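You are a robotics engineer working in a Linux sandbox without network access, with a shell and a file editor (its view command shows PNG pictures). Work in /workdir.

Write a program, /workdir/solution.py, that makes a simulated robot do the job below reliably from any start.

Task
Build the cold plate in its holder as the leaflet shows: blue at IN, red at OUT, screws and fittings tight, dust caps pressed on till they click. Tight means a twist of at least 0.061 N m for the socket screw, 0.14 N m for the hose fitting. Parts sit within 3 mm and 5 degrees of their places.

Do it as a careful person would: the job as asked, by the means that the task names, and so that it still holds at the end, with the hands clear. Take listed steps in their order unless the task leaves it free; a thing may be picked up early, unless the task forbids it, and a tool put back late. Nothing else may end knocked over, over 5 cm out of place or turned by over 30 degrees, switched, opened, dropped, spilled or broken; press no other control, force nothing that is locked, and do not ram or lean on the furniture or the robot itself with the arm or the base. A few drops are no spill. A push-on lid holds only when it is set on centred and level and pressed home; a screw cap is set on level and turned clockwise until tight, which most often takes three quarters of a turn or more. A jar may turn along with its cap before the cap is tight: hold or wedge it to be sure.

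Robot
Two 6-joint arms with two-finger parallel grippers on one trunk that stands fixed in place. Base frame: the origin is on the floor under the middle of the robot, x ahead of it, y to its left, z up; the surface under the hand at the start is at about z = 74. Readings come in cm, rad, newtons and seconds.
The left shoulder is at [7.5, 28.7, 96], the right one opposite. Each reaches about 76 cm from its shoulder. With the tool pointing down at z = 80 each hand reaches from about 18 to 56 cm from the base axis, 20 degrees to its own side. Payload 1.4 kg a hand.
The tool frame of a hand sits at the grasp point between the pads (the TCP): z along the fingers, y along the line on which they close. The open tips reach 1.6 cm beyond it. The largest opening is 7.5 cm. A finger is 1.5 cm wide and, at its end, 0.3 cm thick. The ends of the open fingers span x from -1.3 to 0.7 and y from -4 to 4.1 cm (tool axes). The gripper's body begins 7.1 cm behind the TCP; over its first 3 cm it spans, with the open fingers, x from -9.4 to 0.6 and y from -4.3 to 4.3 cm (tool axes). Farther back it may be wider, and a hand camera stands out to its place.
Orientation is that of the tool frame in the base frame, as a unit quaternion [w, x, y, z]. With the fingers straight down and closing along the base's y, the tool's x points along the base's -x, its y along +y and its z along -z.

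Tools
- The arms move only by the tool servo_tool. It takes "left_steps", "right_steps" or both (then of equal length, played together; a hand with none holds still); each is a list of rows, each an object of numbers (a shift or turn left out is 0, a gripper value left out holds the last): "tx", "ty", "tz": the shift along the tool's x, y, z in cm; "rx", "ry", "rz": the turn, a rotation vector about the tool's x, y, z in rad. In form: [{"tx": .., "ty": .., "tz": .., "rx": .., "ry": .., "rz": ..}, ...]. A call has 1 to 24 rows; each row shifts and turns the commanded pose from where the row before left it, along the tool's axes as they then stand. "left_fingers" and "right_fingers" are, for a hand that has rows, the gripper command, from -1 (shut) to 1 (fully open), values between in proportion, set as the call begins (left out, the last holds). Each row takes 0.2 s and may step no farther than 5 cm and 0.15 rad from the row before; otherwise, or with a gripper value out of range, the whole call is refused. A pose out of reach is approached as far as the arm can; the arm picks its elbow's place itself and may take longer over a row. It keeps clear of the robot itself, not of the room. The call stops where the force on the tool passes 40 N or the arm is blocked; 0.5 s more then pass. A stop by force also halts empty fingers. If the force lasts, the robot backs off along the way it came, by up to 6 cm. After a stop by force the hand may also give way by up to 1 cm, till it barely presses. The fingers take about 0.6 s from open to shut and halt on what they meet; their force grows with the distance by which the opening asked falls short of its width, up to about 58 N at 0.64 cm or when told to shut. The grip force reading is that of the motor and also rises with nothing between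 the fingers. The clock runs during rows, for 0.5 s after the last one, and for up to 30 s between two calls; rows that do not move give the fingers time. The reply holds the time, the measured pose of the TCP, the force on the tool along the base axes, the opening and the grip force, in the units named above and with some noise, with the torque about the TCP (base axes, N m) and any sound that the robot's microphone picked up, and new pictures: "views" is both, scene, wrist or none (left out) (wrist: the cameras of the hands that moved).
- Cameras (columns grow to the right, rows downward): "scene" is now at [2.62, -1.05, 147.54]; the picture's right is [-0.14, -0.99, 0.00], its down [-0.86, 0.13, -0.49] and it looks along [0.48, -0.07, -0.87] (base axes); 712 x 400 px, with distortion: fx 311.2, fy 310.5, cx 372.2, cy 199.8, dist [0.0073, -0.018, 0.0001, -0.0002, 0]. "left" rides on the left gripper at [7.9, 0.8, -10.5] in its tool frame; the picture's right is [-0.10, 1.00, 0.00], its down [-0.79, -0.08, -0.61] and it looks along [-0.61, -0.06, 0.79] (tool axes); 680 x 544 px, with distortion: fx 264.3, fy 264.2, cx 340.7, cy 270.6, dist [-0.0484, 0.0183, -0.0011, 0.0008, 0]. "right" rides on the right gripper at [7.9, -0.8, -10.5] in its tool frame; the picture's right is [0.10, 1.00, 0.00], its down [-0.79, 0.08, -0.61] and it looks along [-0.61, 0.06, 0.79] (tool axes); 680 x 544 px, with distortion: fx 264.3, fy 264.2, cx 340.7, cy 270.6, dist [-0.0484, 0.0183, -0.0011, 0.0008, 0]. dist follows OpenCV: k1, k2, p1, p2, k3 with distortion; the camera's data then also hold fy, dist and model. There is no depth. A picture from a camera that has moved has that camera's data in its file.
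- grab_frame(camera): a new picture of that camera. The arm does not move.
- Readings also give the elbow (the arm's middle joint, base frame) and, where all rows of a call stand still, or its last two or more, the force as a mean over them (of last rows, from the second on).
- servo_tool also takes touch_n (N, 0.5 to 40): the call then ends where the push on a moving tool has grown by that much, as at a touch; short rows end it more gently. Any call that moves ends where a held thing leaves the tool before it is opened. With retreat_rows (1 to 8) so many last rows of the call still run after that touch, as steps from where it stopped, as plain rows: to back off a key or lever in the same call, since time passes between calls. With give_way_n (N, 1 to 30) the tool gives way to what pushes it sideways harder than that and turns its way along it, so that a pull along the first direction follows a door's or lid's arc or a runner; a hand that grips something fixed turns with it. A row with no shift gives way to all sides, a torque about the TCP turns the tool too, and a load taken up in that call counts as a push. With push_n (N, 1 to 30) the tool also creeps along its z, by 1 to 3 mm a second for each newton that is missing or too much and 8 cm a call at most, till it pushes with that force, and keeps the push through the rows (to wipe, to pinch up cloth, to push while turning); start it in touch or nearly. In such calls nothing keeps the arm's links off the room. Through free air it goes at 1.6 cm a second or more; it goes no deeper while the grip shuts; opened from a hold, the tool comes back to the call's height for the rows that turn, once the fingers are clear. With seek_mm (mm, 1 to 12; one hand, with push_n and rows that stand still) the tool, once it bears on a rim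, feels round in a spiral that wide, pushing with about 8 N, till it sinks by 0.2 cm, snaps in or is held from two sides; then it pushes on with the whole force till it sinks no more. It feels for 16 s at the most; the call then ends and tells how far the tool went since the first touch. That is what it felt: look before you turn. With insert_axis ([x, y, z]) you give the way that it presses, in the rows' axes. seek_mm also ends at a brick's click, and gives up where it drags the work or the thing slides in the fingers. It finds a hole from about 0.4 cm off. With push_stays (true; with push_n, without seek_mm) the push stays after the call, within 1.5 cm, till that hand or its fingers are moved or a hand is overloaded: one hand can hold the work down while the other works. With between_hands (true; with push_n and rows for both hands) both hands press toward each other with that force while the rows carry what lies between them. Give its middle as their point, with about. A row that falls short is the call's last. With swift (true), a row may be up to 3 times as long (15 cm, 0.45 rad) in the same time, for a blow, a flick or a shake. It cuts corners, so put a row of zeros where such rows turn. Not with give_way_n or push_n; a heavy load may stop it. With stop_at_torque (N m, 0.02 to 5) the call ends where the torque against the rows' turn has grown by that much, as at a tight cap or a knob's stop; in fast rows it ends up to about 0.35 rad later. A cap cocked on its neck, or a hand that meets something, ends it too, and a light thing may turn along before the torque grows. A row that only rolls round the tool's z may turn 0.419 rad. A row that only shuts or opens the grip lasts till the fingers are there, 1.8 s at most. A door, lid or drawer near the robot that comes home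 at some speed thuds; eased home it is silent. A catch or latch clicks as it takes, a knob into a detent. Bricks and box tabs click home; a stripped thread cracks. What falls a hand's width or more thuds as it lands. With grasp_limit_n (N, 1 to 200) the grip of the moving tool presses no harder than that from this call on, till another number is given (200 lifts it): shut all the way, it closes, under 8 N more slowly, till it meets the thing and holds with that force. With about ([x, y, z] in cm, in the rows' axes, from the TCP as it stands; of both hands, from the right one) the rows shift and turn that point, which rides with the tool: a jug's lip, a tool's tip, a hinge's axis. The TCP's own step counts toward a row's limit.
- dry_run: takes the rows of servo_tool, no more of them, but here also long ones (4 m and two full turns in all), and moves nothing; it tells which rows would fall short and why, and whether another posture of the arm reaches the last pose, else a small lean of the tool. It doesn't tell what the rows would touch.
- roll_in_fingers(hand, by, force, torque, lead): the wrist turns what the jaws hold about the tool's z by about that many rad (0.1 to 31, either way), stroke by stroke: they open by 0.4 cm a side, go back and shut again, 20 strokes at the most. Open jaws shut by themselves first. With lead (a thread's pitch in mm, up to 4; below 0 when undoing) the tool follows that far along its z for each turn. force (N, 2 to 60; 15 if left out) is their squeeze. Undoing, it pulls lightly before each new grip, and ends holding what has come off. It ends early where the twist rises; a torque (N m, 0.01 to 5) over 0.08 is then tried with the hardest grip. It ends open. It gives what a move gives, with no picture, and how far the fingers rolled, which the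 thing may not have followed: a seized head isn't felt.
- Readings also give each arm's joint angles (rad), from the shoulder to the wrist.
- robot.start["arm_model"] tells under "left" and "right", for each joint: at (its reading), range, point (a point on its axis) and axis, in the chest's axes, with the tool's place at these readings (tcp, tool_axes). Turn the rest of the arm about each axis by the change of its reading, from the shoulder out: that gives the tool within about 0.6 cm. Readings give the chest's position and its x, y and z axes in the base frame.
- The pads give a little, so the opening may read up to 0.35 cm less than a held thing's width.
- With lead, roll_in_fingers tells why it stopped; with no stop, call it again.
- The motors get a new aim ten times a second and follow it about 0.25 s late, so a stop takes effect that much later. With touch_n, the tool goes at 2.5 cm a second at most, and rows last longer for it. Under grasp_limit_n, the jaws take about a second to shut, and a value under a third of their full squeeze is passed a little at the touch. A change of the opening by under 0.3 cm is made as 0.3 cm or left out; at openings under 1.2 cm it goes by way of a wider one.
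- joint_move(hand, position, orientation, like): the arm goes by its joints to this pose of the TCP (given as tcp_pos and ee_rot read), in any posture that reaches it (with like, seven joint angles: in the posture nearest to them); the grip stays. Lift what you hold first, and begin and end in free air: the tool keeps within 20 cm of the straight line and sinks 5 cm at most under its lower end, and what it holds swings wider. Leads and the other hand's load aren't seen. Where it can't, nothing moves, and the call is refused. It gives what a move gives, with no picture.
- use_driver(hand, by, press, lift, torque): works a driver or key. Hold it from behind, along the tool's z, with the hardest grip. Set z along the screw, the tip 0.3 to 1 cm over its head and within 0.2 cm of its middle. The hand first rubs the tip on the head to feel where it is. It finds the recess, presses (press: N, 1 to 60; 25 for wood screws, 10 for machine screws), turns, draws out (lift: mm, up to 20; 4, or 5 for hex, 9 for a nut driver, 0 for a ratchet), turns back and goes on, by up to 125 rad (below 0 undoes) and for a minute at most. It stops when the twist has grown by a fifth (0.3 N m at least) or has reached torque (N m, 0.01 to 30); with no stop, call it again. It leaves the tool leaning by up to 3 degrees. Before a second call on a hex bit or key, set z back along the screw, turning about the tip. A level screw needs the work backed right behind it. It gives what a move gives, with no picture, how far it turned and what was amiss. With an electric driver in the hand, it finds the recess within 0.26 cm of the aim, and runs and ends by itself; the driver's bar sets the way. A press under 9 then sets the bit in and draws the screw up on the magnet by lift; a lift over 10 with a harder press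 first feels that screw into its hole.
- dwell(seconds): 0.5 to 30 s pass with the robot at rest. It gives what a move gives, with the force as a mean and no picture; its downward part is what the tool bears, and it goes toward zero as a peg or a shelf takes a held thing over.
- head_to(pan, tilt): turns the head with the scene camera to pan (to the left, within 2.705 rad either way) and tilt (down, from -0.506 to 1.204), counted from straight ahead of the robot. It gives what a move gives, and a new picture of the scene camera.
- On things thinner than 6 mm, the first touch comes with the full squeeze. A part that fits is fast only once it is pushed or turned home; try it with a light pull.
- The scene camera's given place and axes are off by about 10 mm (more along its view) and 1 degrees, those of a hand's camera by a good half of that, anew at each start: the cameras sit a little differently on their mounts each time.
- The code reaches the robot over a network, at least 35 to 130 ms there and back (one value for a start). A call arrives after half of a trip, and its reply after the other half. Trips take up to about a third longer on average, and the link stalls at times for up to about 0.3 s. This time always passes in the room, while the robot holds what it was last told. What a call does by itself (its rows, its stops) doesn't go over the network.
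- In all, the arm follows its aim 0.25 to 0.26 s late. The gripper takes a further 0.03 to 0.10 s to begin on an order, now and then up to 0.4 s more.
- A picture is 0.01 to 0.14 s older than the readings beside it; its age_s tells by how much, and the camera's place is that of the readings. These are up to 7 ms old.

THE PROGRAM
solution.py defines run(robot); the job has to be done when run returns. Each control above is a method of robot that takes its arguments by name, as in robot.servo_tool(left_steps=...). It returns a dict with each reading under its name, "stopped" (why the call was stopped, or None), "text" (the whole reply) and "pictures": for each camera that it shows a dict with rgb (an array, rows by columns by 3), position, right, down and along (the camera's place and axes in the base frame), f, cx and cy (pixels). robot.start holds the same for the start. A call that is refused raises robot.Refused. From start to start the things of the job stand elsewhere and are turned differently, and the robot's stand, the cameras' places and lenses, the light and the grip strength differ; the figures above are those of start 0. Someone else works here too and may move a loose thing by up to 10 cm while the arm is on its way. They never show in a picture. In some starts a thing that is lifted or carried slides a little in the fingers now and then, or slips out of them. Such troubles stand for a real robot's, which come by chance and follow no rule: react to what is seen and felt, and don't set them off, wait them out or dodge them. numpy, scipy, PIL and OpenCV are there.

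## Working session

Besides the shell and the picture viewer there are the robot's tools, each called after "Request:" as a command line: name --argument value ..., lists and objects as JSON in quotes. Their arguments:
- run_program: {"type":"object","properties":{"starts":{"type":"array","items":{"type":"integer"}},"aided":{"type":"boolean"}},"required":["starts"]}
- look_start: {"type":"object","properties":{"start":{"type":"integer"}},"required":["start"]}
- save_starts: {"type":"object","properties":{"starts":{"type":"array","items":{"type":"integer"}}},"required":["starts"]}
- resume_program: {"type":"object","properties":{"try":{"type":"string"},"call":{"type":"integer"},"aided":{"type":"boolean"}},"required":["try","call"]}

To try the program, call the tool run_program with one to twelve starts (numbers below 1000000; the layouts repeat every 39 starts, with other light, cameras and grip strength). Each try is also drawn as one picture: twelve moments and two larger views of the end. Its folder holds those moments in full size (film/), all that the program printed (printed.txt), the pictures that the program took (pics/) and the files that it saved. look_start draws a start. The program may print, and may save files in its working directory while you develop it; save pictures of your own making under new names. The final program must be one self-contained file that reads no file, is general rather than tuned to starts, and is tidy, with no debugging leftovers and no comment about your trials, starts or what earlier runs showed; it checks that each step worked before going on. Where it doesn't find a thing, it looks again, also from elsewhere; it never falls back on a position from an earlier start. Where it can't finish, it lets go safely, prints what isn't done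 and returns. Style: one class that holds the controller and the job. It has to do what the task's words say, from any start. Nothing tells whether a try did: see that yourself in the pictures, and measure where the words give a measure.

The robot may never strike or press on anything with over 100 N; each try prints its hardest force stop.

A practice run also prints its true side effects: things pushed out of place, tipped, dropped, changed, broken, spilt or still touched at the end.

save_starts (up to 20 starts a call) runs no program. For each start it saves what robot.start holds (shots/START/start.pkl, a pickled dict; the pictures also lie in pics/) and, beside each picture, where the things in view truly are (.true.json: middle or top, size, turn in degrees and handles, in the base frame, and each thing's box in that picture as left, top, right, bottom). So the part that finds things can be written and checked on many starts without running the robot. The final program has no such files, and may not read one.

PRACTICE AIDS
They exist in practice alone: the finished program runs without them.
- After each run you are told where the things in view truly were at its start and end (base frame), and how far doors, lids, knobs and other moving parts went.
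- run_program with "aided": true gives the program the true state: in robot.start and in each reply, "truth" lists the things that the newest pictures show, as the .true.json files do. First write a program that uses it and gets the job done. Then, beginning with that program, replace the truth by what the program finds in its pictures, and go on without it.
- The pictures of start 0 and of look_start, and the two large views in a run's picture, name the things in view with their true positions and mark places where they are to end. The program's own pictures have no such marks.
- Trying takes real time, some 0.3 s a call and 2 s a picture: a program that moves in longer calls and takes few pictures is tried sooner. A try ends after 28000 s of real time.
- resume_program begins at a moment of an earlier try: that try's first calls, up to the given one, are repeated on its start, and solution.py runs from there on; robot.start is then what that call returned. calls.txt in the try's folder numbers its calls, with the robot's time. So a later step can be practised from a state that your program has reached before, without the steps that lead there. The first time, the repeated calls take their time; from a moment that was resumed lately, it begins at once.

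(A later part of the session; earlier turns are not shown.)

Request:
run_program --starts '[0]' --aided true

```text
start 0: the program crashed; ended at 68 s after 70 calls; force stops 0; side effects: none; picture: runs/009_start0/film.png
truly, at the start (base frame, cm): copper base plate middle [48.0, 16.8, 74.9], turned 105.0 degrees; skived fin insert middle [33.9, 3.3, 74.6], turned -160.0 degrees; skived fin insert middle [57.3, 15.0, 74.6], turned 40.0 degrees; fibre gasket middle [36.5, 16.0, 75.8], turned -90.0 degrees; manifold block middle [50.6, 31.5, 74.8], turned -135.0 degrees; socket screw middle [32.5, -18.7, 74.3], turned 124.0 degrees; socket screw middle [30.7, -13.2, 74.3], turned -146.0 degrees; socket screw middle [31.4, -35.5, 74.3], turned -134.0 degrees; socket screw middle [34.0, -32.0, 74.3], turned -61.0 degrees; hose fitting middle [31.4, -7.5, 75.1], turned -97.0 degrees; dust cap middle [57.3, -12.4, 74.7], turned 34.0 degrees; hose fitting middle [52.5, -28.1, 75.1], turned -105.0 degrees; dust cap middle [48.1, -25.6, 74.7], turned 72.0 degrees; hex driver middle [45.1, -34.1, 80.9], turned -90.0 degrees
truly, at the end (base frame, cm): copper base plate middle [48.0, 16.8, 74.9], turned 105.0 degrees; skived fin insert middle [33.9, 3.3, 74.6], turned -160.0 degrees; skived fin insert middle [57.3, 15.0, 74.6], turned 40.0 degrees; fibre gasket middle [36.5, 16.0, 75.8], turned -90.0 degrees; manifold block middle [50.6, 31.5, 74.8], turned -135.0 degrees; socket screw middle [32.5, -18.7, 74.3], turned 124.0 degrees; socket screw middle [30.7, -13.2, 74.3], turned -146.0 degrees; socket screw middle [31.4, -35.5, 74.3], turned -134.0 degrees; socket screw middle [34.0, -32.0, 74.3], turned -61.0 degrees; hose fitting middle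 [31.4, -7.5, 75.1], turned -97.0 degrees; dust cap middle [57.3, -12.4, 74.7], turned 34.0 degrees; hose fitting middle [52.5, -28.1, 75.1], turned -105.0 degrees; dust cap middle [48.1, -25.6, 74.7], turned 72.0 degrees; cold plate leaflet middle [73.4, 22.7, 87.3], turned -95.0 degrees; hex driver middle [45.1, -34.1, 80.9], turned -90.0 degrees; fansink leaflet middle [70.6, -25.0, 87.3], turned 90.0 degrees
move left [50.  8. 84.] dq [  8. -16.  -5.   7.   3.  10.] ik [ 1.  1.  0. -2.  2.  1.] None
Traceback (most recent call last):
  File "solution.py", line 197, in run
    o=b.send(h,[b.cmd[h]]+[forward(h,x) for x in qs]);r.append(fq(o,h)-q)
  File "solution.py", line 163, in send
    o=s.call('servo_tool',**{h+'_steps':rows[i:i+24]},**k)
  File "solution.py", line 150, in call
    o=getattr(s.r,name)(**k)
Refused: row 2 steps farther than a row can; nothing moved
```

```bash
cd /workdir; R=$(ls -d runs/* | tail -1); cat $R/o.txt
```

```text
0 6.1 6.1 6.5 5.7 8.1 5.7 6.5 7.5 7.3 6.5 10.2 9.1 10.8 10.0 8.9 8.6 10.4 10.2 11.3 12.0 11.6 10.8 9.1 11.4 12.7 12.3 11.4 14.0 14.2 14.0 13.4 14.2 13.6 10.8 9.6 11.1 11.1 12.1 10.0 11.0 10.5 10.9 10.0 8.6 9.4 8.0 9.6 10.4 7.7 7.8 7.6 7.0 7.2 6.7 5.6 6.3 1.7 0.9 0.1 0.7 -1.1 -0.9
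1 -8.9 -8.7 -7.1 -3.9 -2.2 1.6 1.5 6.8 6.4 9.9 14.5 15.0 15.8 17.5 23.9 24.2 29.1 29.5 33.7 35.4 37.0 38.5 40.3 43.8 45.5 46.4 52.3 54.1 54.1 53.4 53.7 52.7 53.4 53.3 52.7 52.5 52.9 53.2 52.2 52.7 51.1 52.0 50.8 50.0 43.7 43.0 37.9 38.0 34.7 32.5 31.5 26.4 26.1 24.2 24.8 17.9 17.1 16.0 10.5 9.7 8.9 3.3
2 -4.7 -4.0 2.9 3.1 4.0 4.3 7.1 7.4 9.4 9.2 9.9 10.7 18.0 20.1 19.6 21.4 20.9 21.2 25.5 26.1 26.2 26.2 32.5 32.5 32.6 35.5 34.8 38.4 38.7 39.2 39.1 37.9 36.9 37.8 31.6 31.6 30.8 28.9 25.7 19.7 21.2 19.7 19.6 19.3 19.6 19.1 18.8 16.2 14.3 14.4 13.1 9.5 9.3 8.9 5.4 5.1 0.3 0.1 -0.0 -1.3 -8.0 -7.5
3 6.3 6.9 2.8 2.7 2.8 7.9 7.2 12.0 11.4 14.5 21.2 20.5 18.6 17.1 27.6 25.9 27.3 27.1 32.3 32.0 34.3 34.8 32.5 32.3 32.3 35.9 41.2 41.3 41.1 44.8 42.5 37.8 39.2 37.9 41.1 33.8 34.4 34.4 35.7 37.4 29.3 30.9 27.5 27.9 22.3 22.2 18.9 20.0 9.6 9.8 9.9 4.9 6.4 6.1 7.1 4.4 4.8 4.5 -1.2 -0.6 0.9 -5.7
4 1.8 1.5 1.6 1.1 6.3 4.0 5.1 4.6 8.3 6.3 15.0 13.4 15.2 15.1 13.6 13.4 15.5 14.8 14.9 18.8 18.7 18.5 17.3 18.6 27.5 25.7 27.7 27.6 29.8 29.4 27.2 28.7 28.3 26.8 25.5 25.5 25.5 26.0 25.4 25.5 25.9 25.9 18.9 18.7 18.4 15.1 17.3 17.1 10.3 10.5 10.7 10.4 10.4 8.1 6.6 7.9 1.0 1.5 1.8 -1.5 -1.8 -2.4
5 9.6 8.9 9.2 9.3 9.6 9.3 9.4 9.3 11.8 11.0 11.9 11.6 12.9 12.6 12.9 12.9 14.6 14.7 16.7 18.7 18.6 19.9 19.6 21.6 22.0 21.5 28.8 28.4 28.3 28.3 28.3 28.3 28.7 25.3 27.1 23.0 23.0 23.3 23.4 21.6 19.8 20.0 17.9 18.4 14.3 14.9 15.1 14.5 11.9 11.8 11.5 11.1 11.2 5.9 5.3 5.3 3.3 0.6 -0.2 -5.0 -4.9 -5.1
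1.5 8 1 [-0.5  3.3 -0.7 -1.3  0.3 -1.3] [1.3 2.2 2.6 3.2 1.4 0.5]
```

```bash
cd /workdir && ls src dev runs && cat src/00_head.py src/10_geometry.py
```

```text
dev:
cal.pkl
e1.py
fing.pkl
kfit.py
kfit2.py
kfit3.py
kin.py
lib0.py
lib1.py
mont.py
mounts.pkl
off.py
tab.py

runs:
002_start1
004_start0
005_start0
006_start0
007_start0
008_start0
008_start2
008_start5
008_start8
009_start0

src:
00_head.py
10_geometry.py
20_vision.py
"""Builds the cold plate in its holder with two soft arms and their hand cameras."""

import itertools
import math
from types import SimpleNamespace

import cv2
import numpy as np
from scipy.spatial.transform import Rotation

# ----------------------------------------------------------------------------------------------
# Poses (4 x 4, cm) and the arms' kinematics
# ----------------------------------------------------------------------------------------------

HANDS = ("left", "right")
SIDE = {"left": 1.0, "right": -1.0}
OTHER = {"left": "right", "right": "left"}
EX, EY, EZ = np.eye(3)
DOWN = np.diag([-1.0, 1.0, -1.0])
UPPER_ARM, FOREARM, FOREARM_BEND = 26.4, math.hypot(24.5, 6.0), math.atan2(6.0, 24.5)
WRIST_TO_TCP = np.array([4.4, 0.0, 16.63])
JOINT_LOW = np.array([-1.6, -0.9, 0.42, -1.40, 0.18, -1.92])
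JOINT_HIGH = np.array([1.6, 1.9, 2.85, 1.40, 2.96, 1.92])


def unit(v):
    v = np.asarray(v, float)
    return v / np.maximum(np.linalg.norm(v, axis=-1, keepdims=True), 1e-12)


def norm(v):
    return np.linalg.norm(v, axis=-1)


def rot(vector):
    return cv2.Rodrigues(np.asarray(vector, float))[0]


def rotvec(matrix):
    return Rotation.from_matrix(matrix).as_rotvec()


def pose(position=(0.0, 0.0, 0.0), rotation=np.eye(3)):
    T = np.eye(4)
    T[:3, :3], T[:3, 3] = rotation, position
    return T


def inverse(T):
    return pose(-T[:3, :3].T @ T[:3, 3], T[:3, :3].T)


def apply(T, points):
    return np.asarray(points, float) @ T[:3, :3].T + T[:3, 3]


def shifted(T, shift):
    return pose(T[:3, 3] + shift, T[:3, :3])


def nudged(T, step):
    """T shifted by step[:3] and turned about its own origin by step[3:], both in outer axes."""
    return pose(T[:3, 3] + step[:3], rot(step[3:]) @ T[:3, :3])


def offset(A, B):
    """The step that nudges pose A into pose B."""
    return np.r_[B[:3, 3] - A[:3, 3], rotvec(B[:3, :3] @ A[:3, :3].T)]


def turned_about(T, point, vector):
    R = rot(vector)
    return pose(point + R @ (T[:3, 3] - point), R @ T[:3, :3])


def flat(x, y, z, yaw):
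    return pose((x, y, z), rot(EZ * yaw))


def yaw_of(v):
    return math.atan2(v[1], v[0])


def wrap(angle, period=2 * math.pi):
    return (angle + period / 2) % period - period / 2


def attitude(heading, lean):
    """Tool axes with the fingers leaning out of the vertical toward the heading, jaws level."""
    return rot(EZ * heading) @ DOWN @ rot(-EY * lean)


def arm_chain(hand, q):
    """Points on the six joint axes, the axes and the tool pose at joint angles q."""
    s = SIDE[hand]
    links = ((6, 30 * s, 96), (2, 0, 0), (0, 0, UPPER_ARM), (24.5, 0, 6), (0, 0, -7.4), (0, 0, 0))
    turns = q - np.array([0, 0, 1, 1, 1, 0]) * math.pi / 2
    p, R, points, axes = np.zeros(3), np.eye(3), [], []
    for link, axis, turn in zip(links, (-s * EZ, EY, EY, EY, s * EX, s * EZ), turns):
        p = p + R @ link
        points.append(p)
        axes.append(R @ axis)
        R = R @ rot(axis * turn)
    R = R @ DOWN
    return np.array(points), np.array(axes), pose(p + R @ WRIST_TO_TCP, R)


def forward(hand, q):
    return arm_chain(hand, q)[2]


def jacobian(hand, q):
    points, axes, T = arm_chain(hand, q)
    return np.vstack([np.cross(axes, T[:3, 3] - points).T, axes.T])


def joints_for(hand, T):
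    """Joint angles for a tool pose; out of reach, the elbow's angle falls below its range."""
    s = SIDE[hand]
    wrist = T[:3, 3] - T[:3, :3] @ WRIST_TO_TCP - (6, 30 * s, 96)
    swing = yaw_of(wrist)
    M = rot(-EZ * swing) @ T[:3, :3] @ DOWN
    pitch = math.atan2(M[0, 2], M[2, 2])
    sideways = -math.asin(max(-1.0, min(1.0, M[1, 2])))
    roll = math.atan2(M[1, 0], M[1, 1])
    r = math.hypot(wrist[0], wrist[1]) - 2 + 7.4 * math.sin(pitch)
    z = wrist[2] + 7.4 * math.cos(pitch)
    c = (r * r + z * z - UPPER_ARM ** 2 - FOREARM ** 2) / (2 * UPPER_ARM * FOREARM)
    bend = math.acos(max(-1.0, c)) if c < 1 else 1 - c
    shoulder = math.atan2(r, z) - math.atan2(FOREARM * math.sin(bend), UPPER_ARM + FOREARM * math.cos(bend))
    elbow = bend + FOREARM_BEND
    return np.array([-s * swing, shoulder, elbow, pitch + math.pi - shoulder - elbow,
                     math.pi / 2 + s * sideways, s * roll])


def joint_room(q):
    """How far the joint nearest to an end of its working range is from that end (rad)."""
    return float(min((q - JOINT_LOW).min(), (JOINT_HIGH - q).min()))
```

```bash
cd /workdir && cat src/20_vision.py && cat dev/lib1.py && cat dev/off.py
```

```text
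# ----------------------------------------------------------------------------------------------
# Cameras, and fitting the edges of a known shape to pictures
# ----------------------------------------------------------------------------------------------

# Colour directions in which the inside of an edge differs from its outside; ANY takes any change.
ANY = (0.0, 0.0, 0.0)
DARK = (-0.58, -0.58, -0.58)
YELLOW = (0.7, 0.7, -1.0)
RED = (1.0, -1.0, 0.0)
BLUE = (-1.0, 0.0, 1.0)
GREEN = (-1.0, 1.0, 0.0)
COPPER = (1.0, -0.7, -0.3)


def project(view, points):
    X = (np.asarray(points, float) - view.T[:3, 3]) @ view.T[:3, :3]
    depth = np.maximum(X[..., 2], 1e-3)
    x, y = X[..., 0] / depth, X[..., 1] / depth
    k1, k2, p1, p2, _ = view.dist
    r = np.minimum(x * x + y * y, 3.2)
    gain = 1 + r * (k1 + r * k2)
    u = x * gain + 2 * p1 * x * y + p2 * (r + 2 * x * x)
    v = y * gain + 2 * p2 * x * y + p1 * (r + 2 * y * y)
    return np.where((r < 3.2)[..., None], np.stack([u, v], -1) * view.f + view.c, -999.0)


def rays(view, pixels):
    K = np.array([[view.f[0], 0, view.c[0]], [0, view.f[1], view.c[1]], [0, 0, 1]])
    xy = cv2.undistortPoints(np.asarray(pixels, float).reshape(-1, 1, 2), K, view.dist)[:, 0]
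    return unit(np.c_[xy, np.ones(len(xy))] @ view.T[:3, :3].T)


def sample(image, pixels, outside=0):
    pixels = np.asarray(pixels, np.float32)
    grid = pixels if pixels.ndim == 3 else pixels[None]
    values = cv2.remap(image, grid[..., 0], grid[..., 1], cv2.INTER_LINEAR, borderValue=(outside,) * 3)
    return values if pixels.ndim == 3 else values[0]


def edge(points, tangents, outward, tint):
    """Edge samples, one a row: place, direction, a vector toward the outside, colour direction."""
    return np.hstack(np.broadcast_arrays(points, tangents, outward, np.asarray(tint, float)))


def line_edge(a, b, outward, tint, spacing=0.2, trim=0.12):
    a, b = np.asarray(a, float), np.asarray(b, float)
    length = norm(b - a)
    count = max(1, round((length - 2 * trim) / spacing))
    along = trim + (np.arange(count) + 0.5) / count * (length - 2 * trim)
    return edge(a + along[:, None] * unit(b - a), unit(b - a), outward, tint)


def ring_edge(centre, radius, tint, count=16):
    angles = (np.arange(count) + 0.5) * 2 * math.pi / count
    out = np.c_[np.cos(angles), np.sin(angles), np.zeros(count)]
    return edge(np.asarray(centre, float) + radius * out, np.cross(EZ, out), out, tint)


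def sides(half):
    """The four sides of a rectangle: outward direction and both ends."""
    for n, t, a, b in ((EX, EY, *half), (-EX, EY, *half), (EY, EX, *half[::-1]), (-EY, EX, *half[::-1])):
        yield n, n * a - t * b, n * a + t * b


def patch_edge(centre, half, tint, spacing=0.2):
    return np.vstack([line_edge(a + centre, b + centre, n, tint, spacing) for n, a, b in sides(half)])


def measure_edges(view, T, edges, reach):
    """Looks across each projected edge sample for the picture's edge.

    Gives the samples' pixel shifts per step of the pose, the shifts found, and the edges' contrast.
    """
    R = T[:3, :3]
    points = apply(T, edges[:, :3])
    across = unit(np.cross(points - view.T[:3, 3], edges[:, 3:6] @ R.T))
    across *= np.sign(np.sum(across * (edges[:, 6:9] @ R.T), 1))[:, None]
    pixels = project(view, points)
    along = unit(project(view, points + 0.01 * edges[:, 3:6] @ R.T) - pixels)
    normal = along[:, ::-1] * (1, -1)
    gain = np.sum(normal * (project(view, points + 0.01 * across) - pixels), 1) / 0.01
    normal *= np.sign(gain)[:, None]
    seen = sample(view.hidden, pixels, 255) == 0
    if not seen.any():
        return np.zeros((0, 6)), np.zeros(0), np.zeros(0), seen
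    slope = across[seen] * np.abs(gain[seen, None])
    rows = np.hstack([slope, np.cross(points[seen] - T[:3, 3], slope)])
    steps = np.arange(-2 * reach - 3, 2 * reach + 4) / 2
    strip = pixels[seen, None] + normal[seen, None] * steps[:, None]
    profile = sum(sample(view.image, strip + k * along[seen, None]) for k in (-1, 0, 1)) / 3
    change = profile[:, :-4] - profile[:, 4:]
    tint = edges[seen, None, 9:]
    contrast = np.where(np.any(tint, 2), np.sum(change * tint, 2), norm(change))
    before, here, after = contrast[:, :-2], contrast[:, 1:-1], contrast[:, 2:]
    steps = steps[3:-3]
    peaks = np.where((here >= before) & (here > after), np.maximum(here, 0), 0)
    best = (np.arange(len(rows)), np.argmax(peaks * np.exp(-(steps / reach) ** 2), 1))
    curve = np.minimum(before[best] - 2 * here[best] + after[best], -1e-6)
    shift = steps[best[1]] + np.clip(0.25 * (before[best] - after[best]) / curve, -0.25, 0.25)
    return rows, shift, peaks[best], seen


def fit_pose(views, T, outline, spread, reaches=(6, 3, 2), basis=np.eye(6)):
    """Refines pose T of a shape against the views.

    outline(eye) gives the shape's edges as seen from a point in its own frame. The pose may change
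    along the columns of basis, by about spread each.
    """
    start, belief = T, np.diag(1 / np.square(spread))
    reduce = np.linalg.pinv(basis)
    for reach in reaches:
        found = [measure_edges(v, T, outline(apply(inverse(T), v.T[:3, 3])), reach) for v in views]
        rows, shift, contrast = (np.concatenate([f[k] for f in found]) for k in range(3))
        rows, trust = rows @ basis, np.clip(contrast / 0.1 - 0.15, 0, 1)
        moved, step = reduce @ offset(start, T), np.zeros(basis.shape[1])
        for scale in np.geomspace(reach, max(0.5, reach / 6), 5):
            weight = trust / (1 + ((shift - rows @ step) / scale) ** 2) ** 2 / max(scale, 0.7) ** 2
            info = rows.T @ (rows * weight[:, None])
            step = np.linalg.solve(info + belief, rows.T @ (weight * shift) - belief @ moved)
        T = nudged(T, basis @ step)
    match = trust * np.exp(-0.5 * ((shift - rows @ step) / 0.8) ** 2)
    return SimpleNamespace(T=T, info=info, count=len(match), score=float(match.sum() / max(len(match), 1)))


def turned_outline(profile, eye, spacing=0.1):
    """Visible edges of a body of revolution about z; a profile row is z0, r0, z1, r1, colour direction."""
    bearing, distance = yaw_of(eye), max(math.hypot(eye[0], eye[1]), 1e-6)
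    edges = []
    for k, (z0, r0, z1, r1, tint) in enumerate(profile):
        grazing = (r0 + (r1 - r0) * (eye[2] - z0) / (z1 - z0)) / distance
        for sign in (1, -1) if abs(grazing) < 0.95 else ():
            out = rot(EZ * (bearing + sign * math.acos(grazing)))[:, 0]
            edges.append(line_edge(r0 * out + z0 * EZ, r1 * out + z1 * EZ, out, tint, spacing, 0.04))
        for z, r, end in ((z0, r0, -1), (z1, r1, 1)):
            if 0 <= k + end < len(profile) and profile[k + end][2 - end] > r - 0.1:
                continue
            rim = ring_edge(z * EZ, r, tint, 24)
            wall_shows = rim[:, 6:8] @ eye[:2] / distance > grazing
            edges.append(rim[wall_shows != (end * (eye[2] - z) > 0)])
    edges = np.vstack(edges)
    path = edges[:, None, :3] + unit(eye - edges[:, None, :3]) * np.arange(0.1, 3, 0.1)[:, None]
    heights = np.ravel([(row[0] + 0.01, row[2] - 0.01) for row in profile])
    radii = np.interp(path[..., 2], heights, np.ravel([(row[1], row[3]) for row in profile]), 0, 0)
    return edges[np.all(norm(path[..., :2]) > radii - 0.02, 1)]


import pickle,time,os
rad=np.radians
def rpose(o,h):
    q=o[h+'_ee_rot']; return pose(o[h+'_tcp_pos'],Rotation.from_quat(list(q[1:])+[q[0]]).as_matrix())
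def rq(o,h): return np.delete(np.array(o[h+'_joint angles']),2)
class B:
    def __init__(s,robot):
        s.r=robot; s.last=dict(robot.start); s.cmd={h:rpose(s.last,h) for h in HANDS}; s.log=[]
    def call(s,name,**k):
        o=getattr(s.r,name)(**k)
        s.last={**s.last,**o}
        s.log.append(dict(name=name,cmd={h:s.cmd[h].copy() for h in HANDS},**s.last))
        return o
    def rows(s,Ts):
        out=[]
        for A,Bb in zip(Ts,Ts[1:]):
            D=inverse(A)@Bb
            out.append(dict(zip(['tx','ty','tz','rx','ry','rz'],map(float,[*D[:3,3],*rotvec(D[:3,:3])]))))
        return out
    def send(s,h,Ts,**k):
        rows=s.rows(Ts); s.cmd[h]=Ts[-1]
        for i in range(0,len(rows),24):
            o=s.call('servo_tool',**{h+'_steps':rows[i:i+24]},**k)
        return o
    def jmove(s,h,T,quiet=False,**k):
        q0=joints_for(h,s.cmd[h]);q1=joints_for(h,T)
        if joint_room(q1)<0: print('UNREACH',h,q1.round(2)); return None
        n=1
        while True:
            Ts=[forward(h,q0+(q1-q0)*i/n) for i in range(n+1)]
            d=np.array([offset(a,b) for a,b in zip(Ts,Ts[1:])])
            if norm(d[:,:3]).max()<3.5 and norm(d[:,3:]).max()<.14: break
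            n+=1
        o=s.send(h,Ts,**k)
        if not quiet: print('move',h,T[:3,3].round(1),'dq',((rq(o,h)-q1)*1000).round(),'ik',((joints_for(h,rpose(o,h))-rq(o,h))*1000).round(),o['stopped'])
        return o
    def save(s): pickle.dump(s.log,open('log.pkl','wb'))
def P(p,hd,ln): return pose(p,attitude(rad(hd),rad(ln)))
# offline helpers
import sys,json,glob,pickle,os
exec(open('/workdir/src/00_head.py').read()); exec(open('/workdir/src/10_geometry.py').read()); exec(open('/workdir/dev/lib1.py').read())
np.set_printoptions(precision=3,suppress=True,linewidth=200)
def mkview(d,rgb):
    R=np.array([d['right'],d['down'],d['along']]).T; U,_,V=np.linalg.svd(R)
    return SimpleNamespace(rgb=rgb,T=pose(d['position'],U@V),f=np.array([d['f'],d['fy']]),c=np.array([d['cx'],d['cy']]),dist=np.array(d['dist']))
def loadview(f):
    return mkview(json.load(open(f[:-4]+'.json')),cv2.imread(f)[...,::-1].copy())
def proj(v,Pw,T=None):
    X=apply(inverse(v.T if T is None else T),Pw); z=np.maximum(X[...,2],1e-3); x=X[...,0]/z;y=X[...,1]/z
    k1,k2,p1,p2,k3=v.dist; r=np.minimum(x*x+y*y,4);g=1+r*(k1+r*k2)
    return np.stack([x*g+2*p1*x*y+p2*(r+2*x*x),y*g+p1*(r+2*y*y)+2*p2*x*y],-1)*v.f+v.c
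def rect(v,Tp,xr,yr,s,grid=1,T=None):
    xs=np.arange(*xr,1/s*np.sign(xr[1]-xr[0]));ys=np.arange(*yr,1/s*np.sign(yr[1]-yr[0]));X,Y=np.meshgrid(xs,ys)
    uv=proj(v,apply(Tp,np.stack([X,Y,0*X],-1)),T).astype(np.float32)
    im=cv2.remap(v.rgb,uv[...,0],uv[...,1],cv2.INTER_CUBIC)[...,::-1].copy()
    if grid:
        for x in np.arange(np.ceil(min(xr)),max(xr),grid):
            i=int(abs(x-xr[0])*s);cv2.putText(im,f'{x:g}',(i-4,10),0,.35,(255,0,255))
            for y in np.arange(np.ceil(min(yr)),max(yr),grid):
                j=int(abs(y-yr[0])*s);cv2.circle(im,(i,j),1,(0,0,255),-1);cv2.putText(im,f'{y:g}',(0,j+3),0,.35,(255,0,255))
    return im
exec(open('/workdir/src/20_vision.py').read())
def prep(v):
    v.image=v.rgb.astype(np.float32)/200; v.hidden=np.zeros(v.rgb.shape[:2],np.uint8); v.hidden[:3]=v.hidden[-3:]=255; v.hidden[:,:3]=v.hidden[:,-3:]=255
    return v
def draw(v,T,outline,sc=3,pad=15,im=None,size=None):
    e=outline(apply(inverse(T),v.T[:3,3])); uv=project(v,apply(T,e[:,:3])); r,s,c,seen=measure_edges(v,T,e,2)
    ok=(uv>=0).all(1)&(uv<v.rgb.shape[1::-1]).all(1)
    lo=np.maximum(uv[ok].min(0)-pad,0).astype(int);hi=(uv[ok].max(0)+pad).astype(int)
    if size: sc=min(size[0]/(hi[0]-lo[0]),size[1]/(hi[1]-lo[1]))
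    im=cv2.resize(v.rgb[lo[1]:hi[1],lo[0]:hi[0],::-1],None,fx=sc,fy=sc,interpolation=cv2.INTER_CUBIC)
    good=np.zeros(len(e),int);good[seen]=1+((np.abs(s)<.8)&(c>.04))
    for p,g in zip(uv,good): cv2.circle(im,tuple(int(x) for x in ((p-lo+.5)*sc-.5)*16),14,[(255,255,0),(255,0,255),(0,255,0)][g],-1,cv2.LINE_AA,4)
    return im
def tile(ims,cols,f):
    h=max(i.shape[0] for i in ims); w=max(i.shape[1] for i in ims)
    M=np.zeros((-(-len(ims)//cols)*h,cols*w,3),np.uint8)
    for k,i in enumerate(ims): M[k//cols*h:k//cols*h+i.shape[0],k%cols*w:k%cols*w+i.shape[1]]=i
    cv2.imwrite(f,M)
def shape_fit(items,fn,p,names,its=4,basis=np.eye(6),spread=[1,1,1,.1,.1,.1],reaches=(4,2,2)):
    """items: list of [views,T]; fn(eye,p)"""
    p=np.array(p,float)
    for it in range(its):
        A=np.eye(len(p))/.1**2;b=np.zeros(len(p));sc=[];res=[]
        for item in items:
            f=fit_pose(item[0],item[1],lambda e:fn(e,p),spread,reaches,basis(item[1]) if callable(basis) else basis); item[1]=T=f.T; sc.append(f.score)
            Js=[];rs=[];ws=[]
            for v in item[0]:
                eye=apply(inverse(T),v.T[:3,3]);e=fn(eye,p);r,s,c,seen=measure_edges(v,T,e,2)
                cols=[]
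                for k in range(len(p)):
                    e2=fn(eye,p+1e-5*np.eye(len(p))[k])
                    cols.append((((e2-e)[seen,:3]@T[:3,:3].T)*r[:,:3]).sum(1)/1e-5 if len(e2)==len(e) else 0*s)
                Js.append(np.c_[r@(basis(T) if callable(basis) else basis),np.array(cols).T]);rs.append(s);ws.append(np.clip(c/.1-.15,0,1)/(1+(s/.8)**2)**2/.5)
            J=np.vstack(Js);s=np.concatenate(rs);w=np.concatenate(ws);n=len(spread)
            M=J.T@(J*w[:,None]);g=J.T@(w*s);M[:n,:n]+=np.diag(1/np.square(spread));K=M[n:,:n]@np.linalg.inv(M[:n,:n])
            A+=M[n:,n:]-K@M[:n,n:];b+=g[n:]-K@g[:n];res.append(np.median(np.abs(s)))
        p+=np.linalg.solve(A,b)*1.3
    print(' '.join(f'{n}={x:.3f}' for n,x in zip(names.split(),p)),'score',np.percentile(sc,[5,50]).round(2),'res',np.median(res).round(3))
    return p
```

```bash
cd /workdir && cat dev/kfit.py && cat dev/kfit3.py && cat dev/e1.py && cat dev/tab.py
```

```text
exec(open('/workdir/dev/off.py').read())
from scipy.optimize import least_squares
D=pickle.load(open('dev/cal.pkl','rb'))
def torque(h,q):
    pts,ax,T=arm_chain(h,q)
    ms=[(1,(pts[1]+pts[2])/2,1.24),(2,(pts[2]+pts[3])/2,.85),(3,(pts[3]+pts[4])/2,.46),(4,pts[4],.35),(5,apply(T,[-4.2,0,-9]),.6)]
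    return np.array([sum(m*9.81*np.cross(p-pts[j],-EZ)@ax[j]/100 for k,p,m in ms if k>=j) for j in range(6)])
def mount(h):
    s=SIDE[h]; R=np.array([[-.098*s,.995,0],[-.787,-.078*s,-.612],[-.609,-.06*s,.791]]).T;U,_,V=np.linalg.svd(R)
    return pose((7.9,.8*s,-10.5),U@V)
if __name__=='__main__':
  for s in D:
    for h in HANDS:
        vs=[v for v in D[s] if v.hand==h]
        m=np.array([offset(mount(h),inverse(v.tool)@v.read)*[1,1,1,57,57,57] for v in vs]);print(s,h,'mount',m.mean(0),m.std(0))
        m=np.array([offset(mount(h),inverse(forward(h,v.q))@v.read)*[1,1,1,57,57,57] for v in vs]);print(s,h,'   fk',m.mean(0),m.std(0))
        if s in(0,):
          for v in vs[5:10]:
            print('   q',((v.q-vs[5].q)*1000).round(),'cam',offset(vs[5].read,v.read)*[1,1,1,57,57,57],'true',offset(vs[5].T,v.T)*[1,1,1,57,57,57])
MO=[]
__name__='x'
src=open('/workdir/dev/kfit2.py').read(); exec(src[:src.index('G=dict')])
from scipy.optimize import minimize
names=[];sets=[]
for s in D:
  for h in HANDS:
    vs=[v for v in D[s] if v.hand==h and v.score>.8 and v.count>150]
    for v in vs:
        v.qq=(joints_for(h,v.tool)+v.q)/2;v.qq+=np.linalg.pinv(jacobian(h,v.qq)[:3])@(v.tool-forward(h,v.qq))[:3,3]
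        v.tau=torque(h,v.q);v.e=(joints_for(h,v.cmd)-v.qq)
    def err(v,x):
        T=chain2(h,v.qq+x[:6],x[6:24].reshape(6,3),x[24:42].reshape(6,3))@nudged(mount(h),x[42:48])
        rel=inverse(v.T)@v.H; rel[:3,3]*=1+x[54]
        return offset(T@rel,nudged(v.H,x[48:54]))
    sel=[*range(6),*range(42,51)];E_=np.eye(55)[:,sel]
    x0=E_@least_squares(lambda x:np.r_[np.concatenate([err(v,E_@x)*[5,5,5,200,200,200] for v in vs]),x/([.03]*6+[.3]*3+[.01]*3+[.1]*3)],np.zeros(len(sel)),max_nfev=5).x
    Js=[];ys=[];Cs=[]
    for v in vs:
        e=err(v,x0);J=np.array([(err(v,x0+1e-5*d)-e)/1e-5 for d in np.eye(55)]).T;Jq=J[:,:6]
        blocks=dict(off=Jq,base=J[:,6:9],link=J[:,9:24],btilt=J[:,24:27],tw=J[:,27:42],mp=J[:,42:45],mr=J[:,45:48],Hxy=J[:,48:50],Hz=J[:,50:51],
          flexA=(Jq*v.tau)[:,:3],flexB=(Jq*v.tau)[:,3:],lash=Jq*np.tanh(v.tau/.03),dir0=(Jq*np.tanh(v.e/.003))[:,:1],dirn=(Jq*np.tanh(v.e/.003))[:,1:],e=Jq*v.e,gain=Jq*(v.qq-[0,0,1.57,0,1.57,0]))
        for k in (1,2,3,4,6): blocks[f'sin{k}']=np.hstack([Jq*np.sin(k*v.qq),Jq*np.cos(k*v.qq)])
        names=list(blocks);grp=np.concatenate([[i]*b.shape[1] for i,b in enumerate(blocks.values())])
        Js.append(np.hstack(list(blocks.values())));ys.append(J@x0-e);Cs.append((np.linalg.inv(v.info),Jq))
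    sets.append((np.array(Js),np.array(ys),np.array([c[0] for c in Cs]),np.array([c[1] for c in Cs]),vs));vs[0].x0=x0
def nll(l,show=False):
    sg=np.exp(l);tot=0
    for J,y,C,Jq,vs in sets:
        N=C*sg[-1]**2+(Jq*sg[-7:-1]**2)@Jq.transpose(0,2,1);Lc=np.linalg.cholesky(N);Li=np.linalg.inv(Lc)
        A=(Li@J).reshape(-1,J.shape[2])*sg[grp];b=(Li@y[...,None]).ravel()
        M=A.T@A+np.eye(A.shape[1]);x=np.linalg.solve(M,A.T@b)
        tot+=.5*(b@b-b@A@x)+.5*np.linalg.slogdet(M)[1]+np.log(np.einsum('nii->ni',Lc)).sum()
        if show:
            x=x*sg[grp];MO.append((vs[0].hand,nudged(mount(vs[0].hand),np.r_[x[grp==names.index('mp')],x[grp==names.index('mr')]])));print('res',((y-J@x)*[10,10,10,57,57,57]).std(0).round(2),*[(k,(x[grp==names.index(k)]*m).round(1).tolist()) for k,m in (('Hxy',10),('Hz',10),('mp',10),('off',1e3),("btilt",1e3),("base",10),('flexB',1e3),('dir0',1e3))])
    return tot
l0=np.log([.1 if n in('base','link','mp','Hxy','Hz','e') else .005 for n in names]+[.001]*6+[.5])
r=minimize(nll,l0,method='L-BFGS-B',bounds=[(-11,1)]*len(l0),options=dict(maxiter=40))
print(r.fun,dict(zip(names+[f'n{i}' for i in range(6)]+['pix'],np.exp(r.x).round(4).tolist())));nll(r.x,1)

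pickle.dump(MO,open('dev/mounts.pkl','wb'))
def fq(o,h):
    q=rq(o,h);J=jacobian(h,q);W=np.array([1e4]*3+[2e6]*3)
    return q+np.linalg.solve(J.T@(J*W[:,None])+3e6*np.eye(6),J.T@(W*offset(forward(h,q),rpose(o,h))))
def run(robot):
    b=B(robot); h='left'
    T=P([50,8,84.],-25,35); b.jmove(h,T); q0=joints_for(h,T); q=q0.copy()
    st=np.array([.7,2.4,1.5,1.5,1.2,1.2])*1e-3; out=[]
    for sg,n in ((1,28),(-1,34)):
        for i in range(n):
            q=q+sg*st;o=b.send(h,[b.cmd[h],forward(h,q)]);out.append(fq(o,h)-q0)
    out=np.array(out)*1000
    for j in range(6): print(j,' '.join(f'{x:.1f}' for x in out[:,j]),file=open('o.txt','a'))
    band=np.array([4,17,10,8,7,6.5])*1e-3; rng=np.random.default_rng(0)
    for amp,n,per in ((1.5,8,1),(2.5,8,1),(1.5,6,2)):
        r=[]
        for k in range(6):
            q=q0+rng.uniform(-1,1,6)*.006
            qs=[q+band*amp*(1-.6*i/n)*(-1)**i for i in range(n) for _ in range(per)]+[q]
            o=b.send(h,[b.cmd[h]]+[forward(h,x) for x in qs]);r.append(fq(o,h)-q)
        print(amp,n,per,(np.mean(r,0)*1000).round(1),(np.std(r,0)*1000).round(1),file=open('o.txt','a'))
import json,pickle
for s in range(40):
    seen={}
    for c in ['scene','right','left']:
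        d=json.load(open(f'shots/{s}/pics/000_{c}.true.json'))
        for t in d['things']:
            seen[(t['name'],tuple(t.get('centre',t.get('top',[]))))]=t
    out=[]
    ab={'copper base plate':'B','skived fin insert':'F','fibre gasket':'G','manifold block':'M','socket screw':'S','hose fitting':'H','dust cap':'C','hex driver':'D'}
    for (n,c),t in sorted(seen.items()):
        if n not in ab: continue
        out.append(f"{ab.get(n,n)}({c[0]:.0f},{c[1]:.0f},{c[2]-74:.1f}|{t['yaw']:.0f},{t['tilt']})")
    print(s,' '.join(out), set(n for n,c in seen if n not in ab))
```

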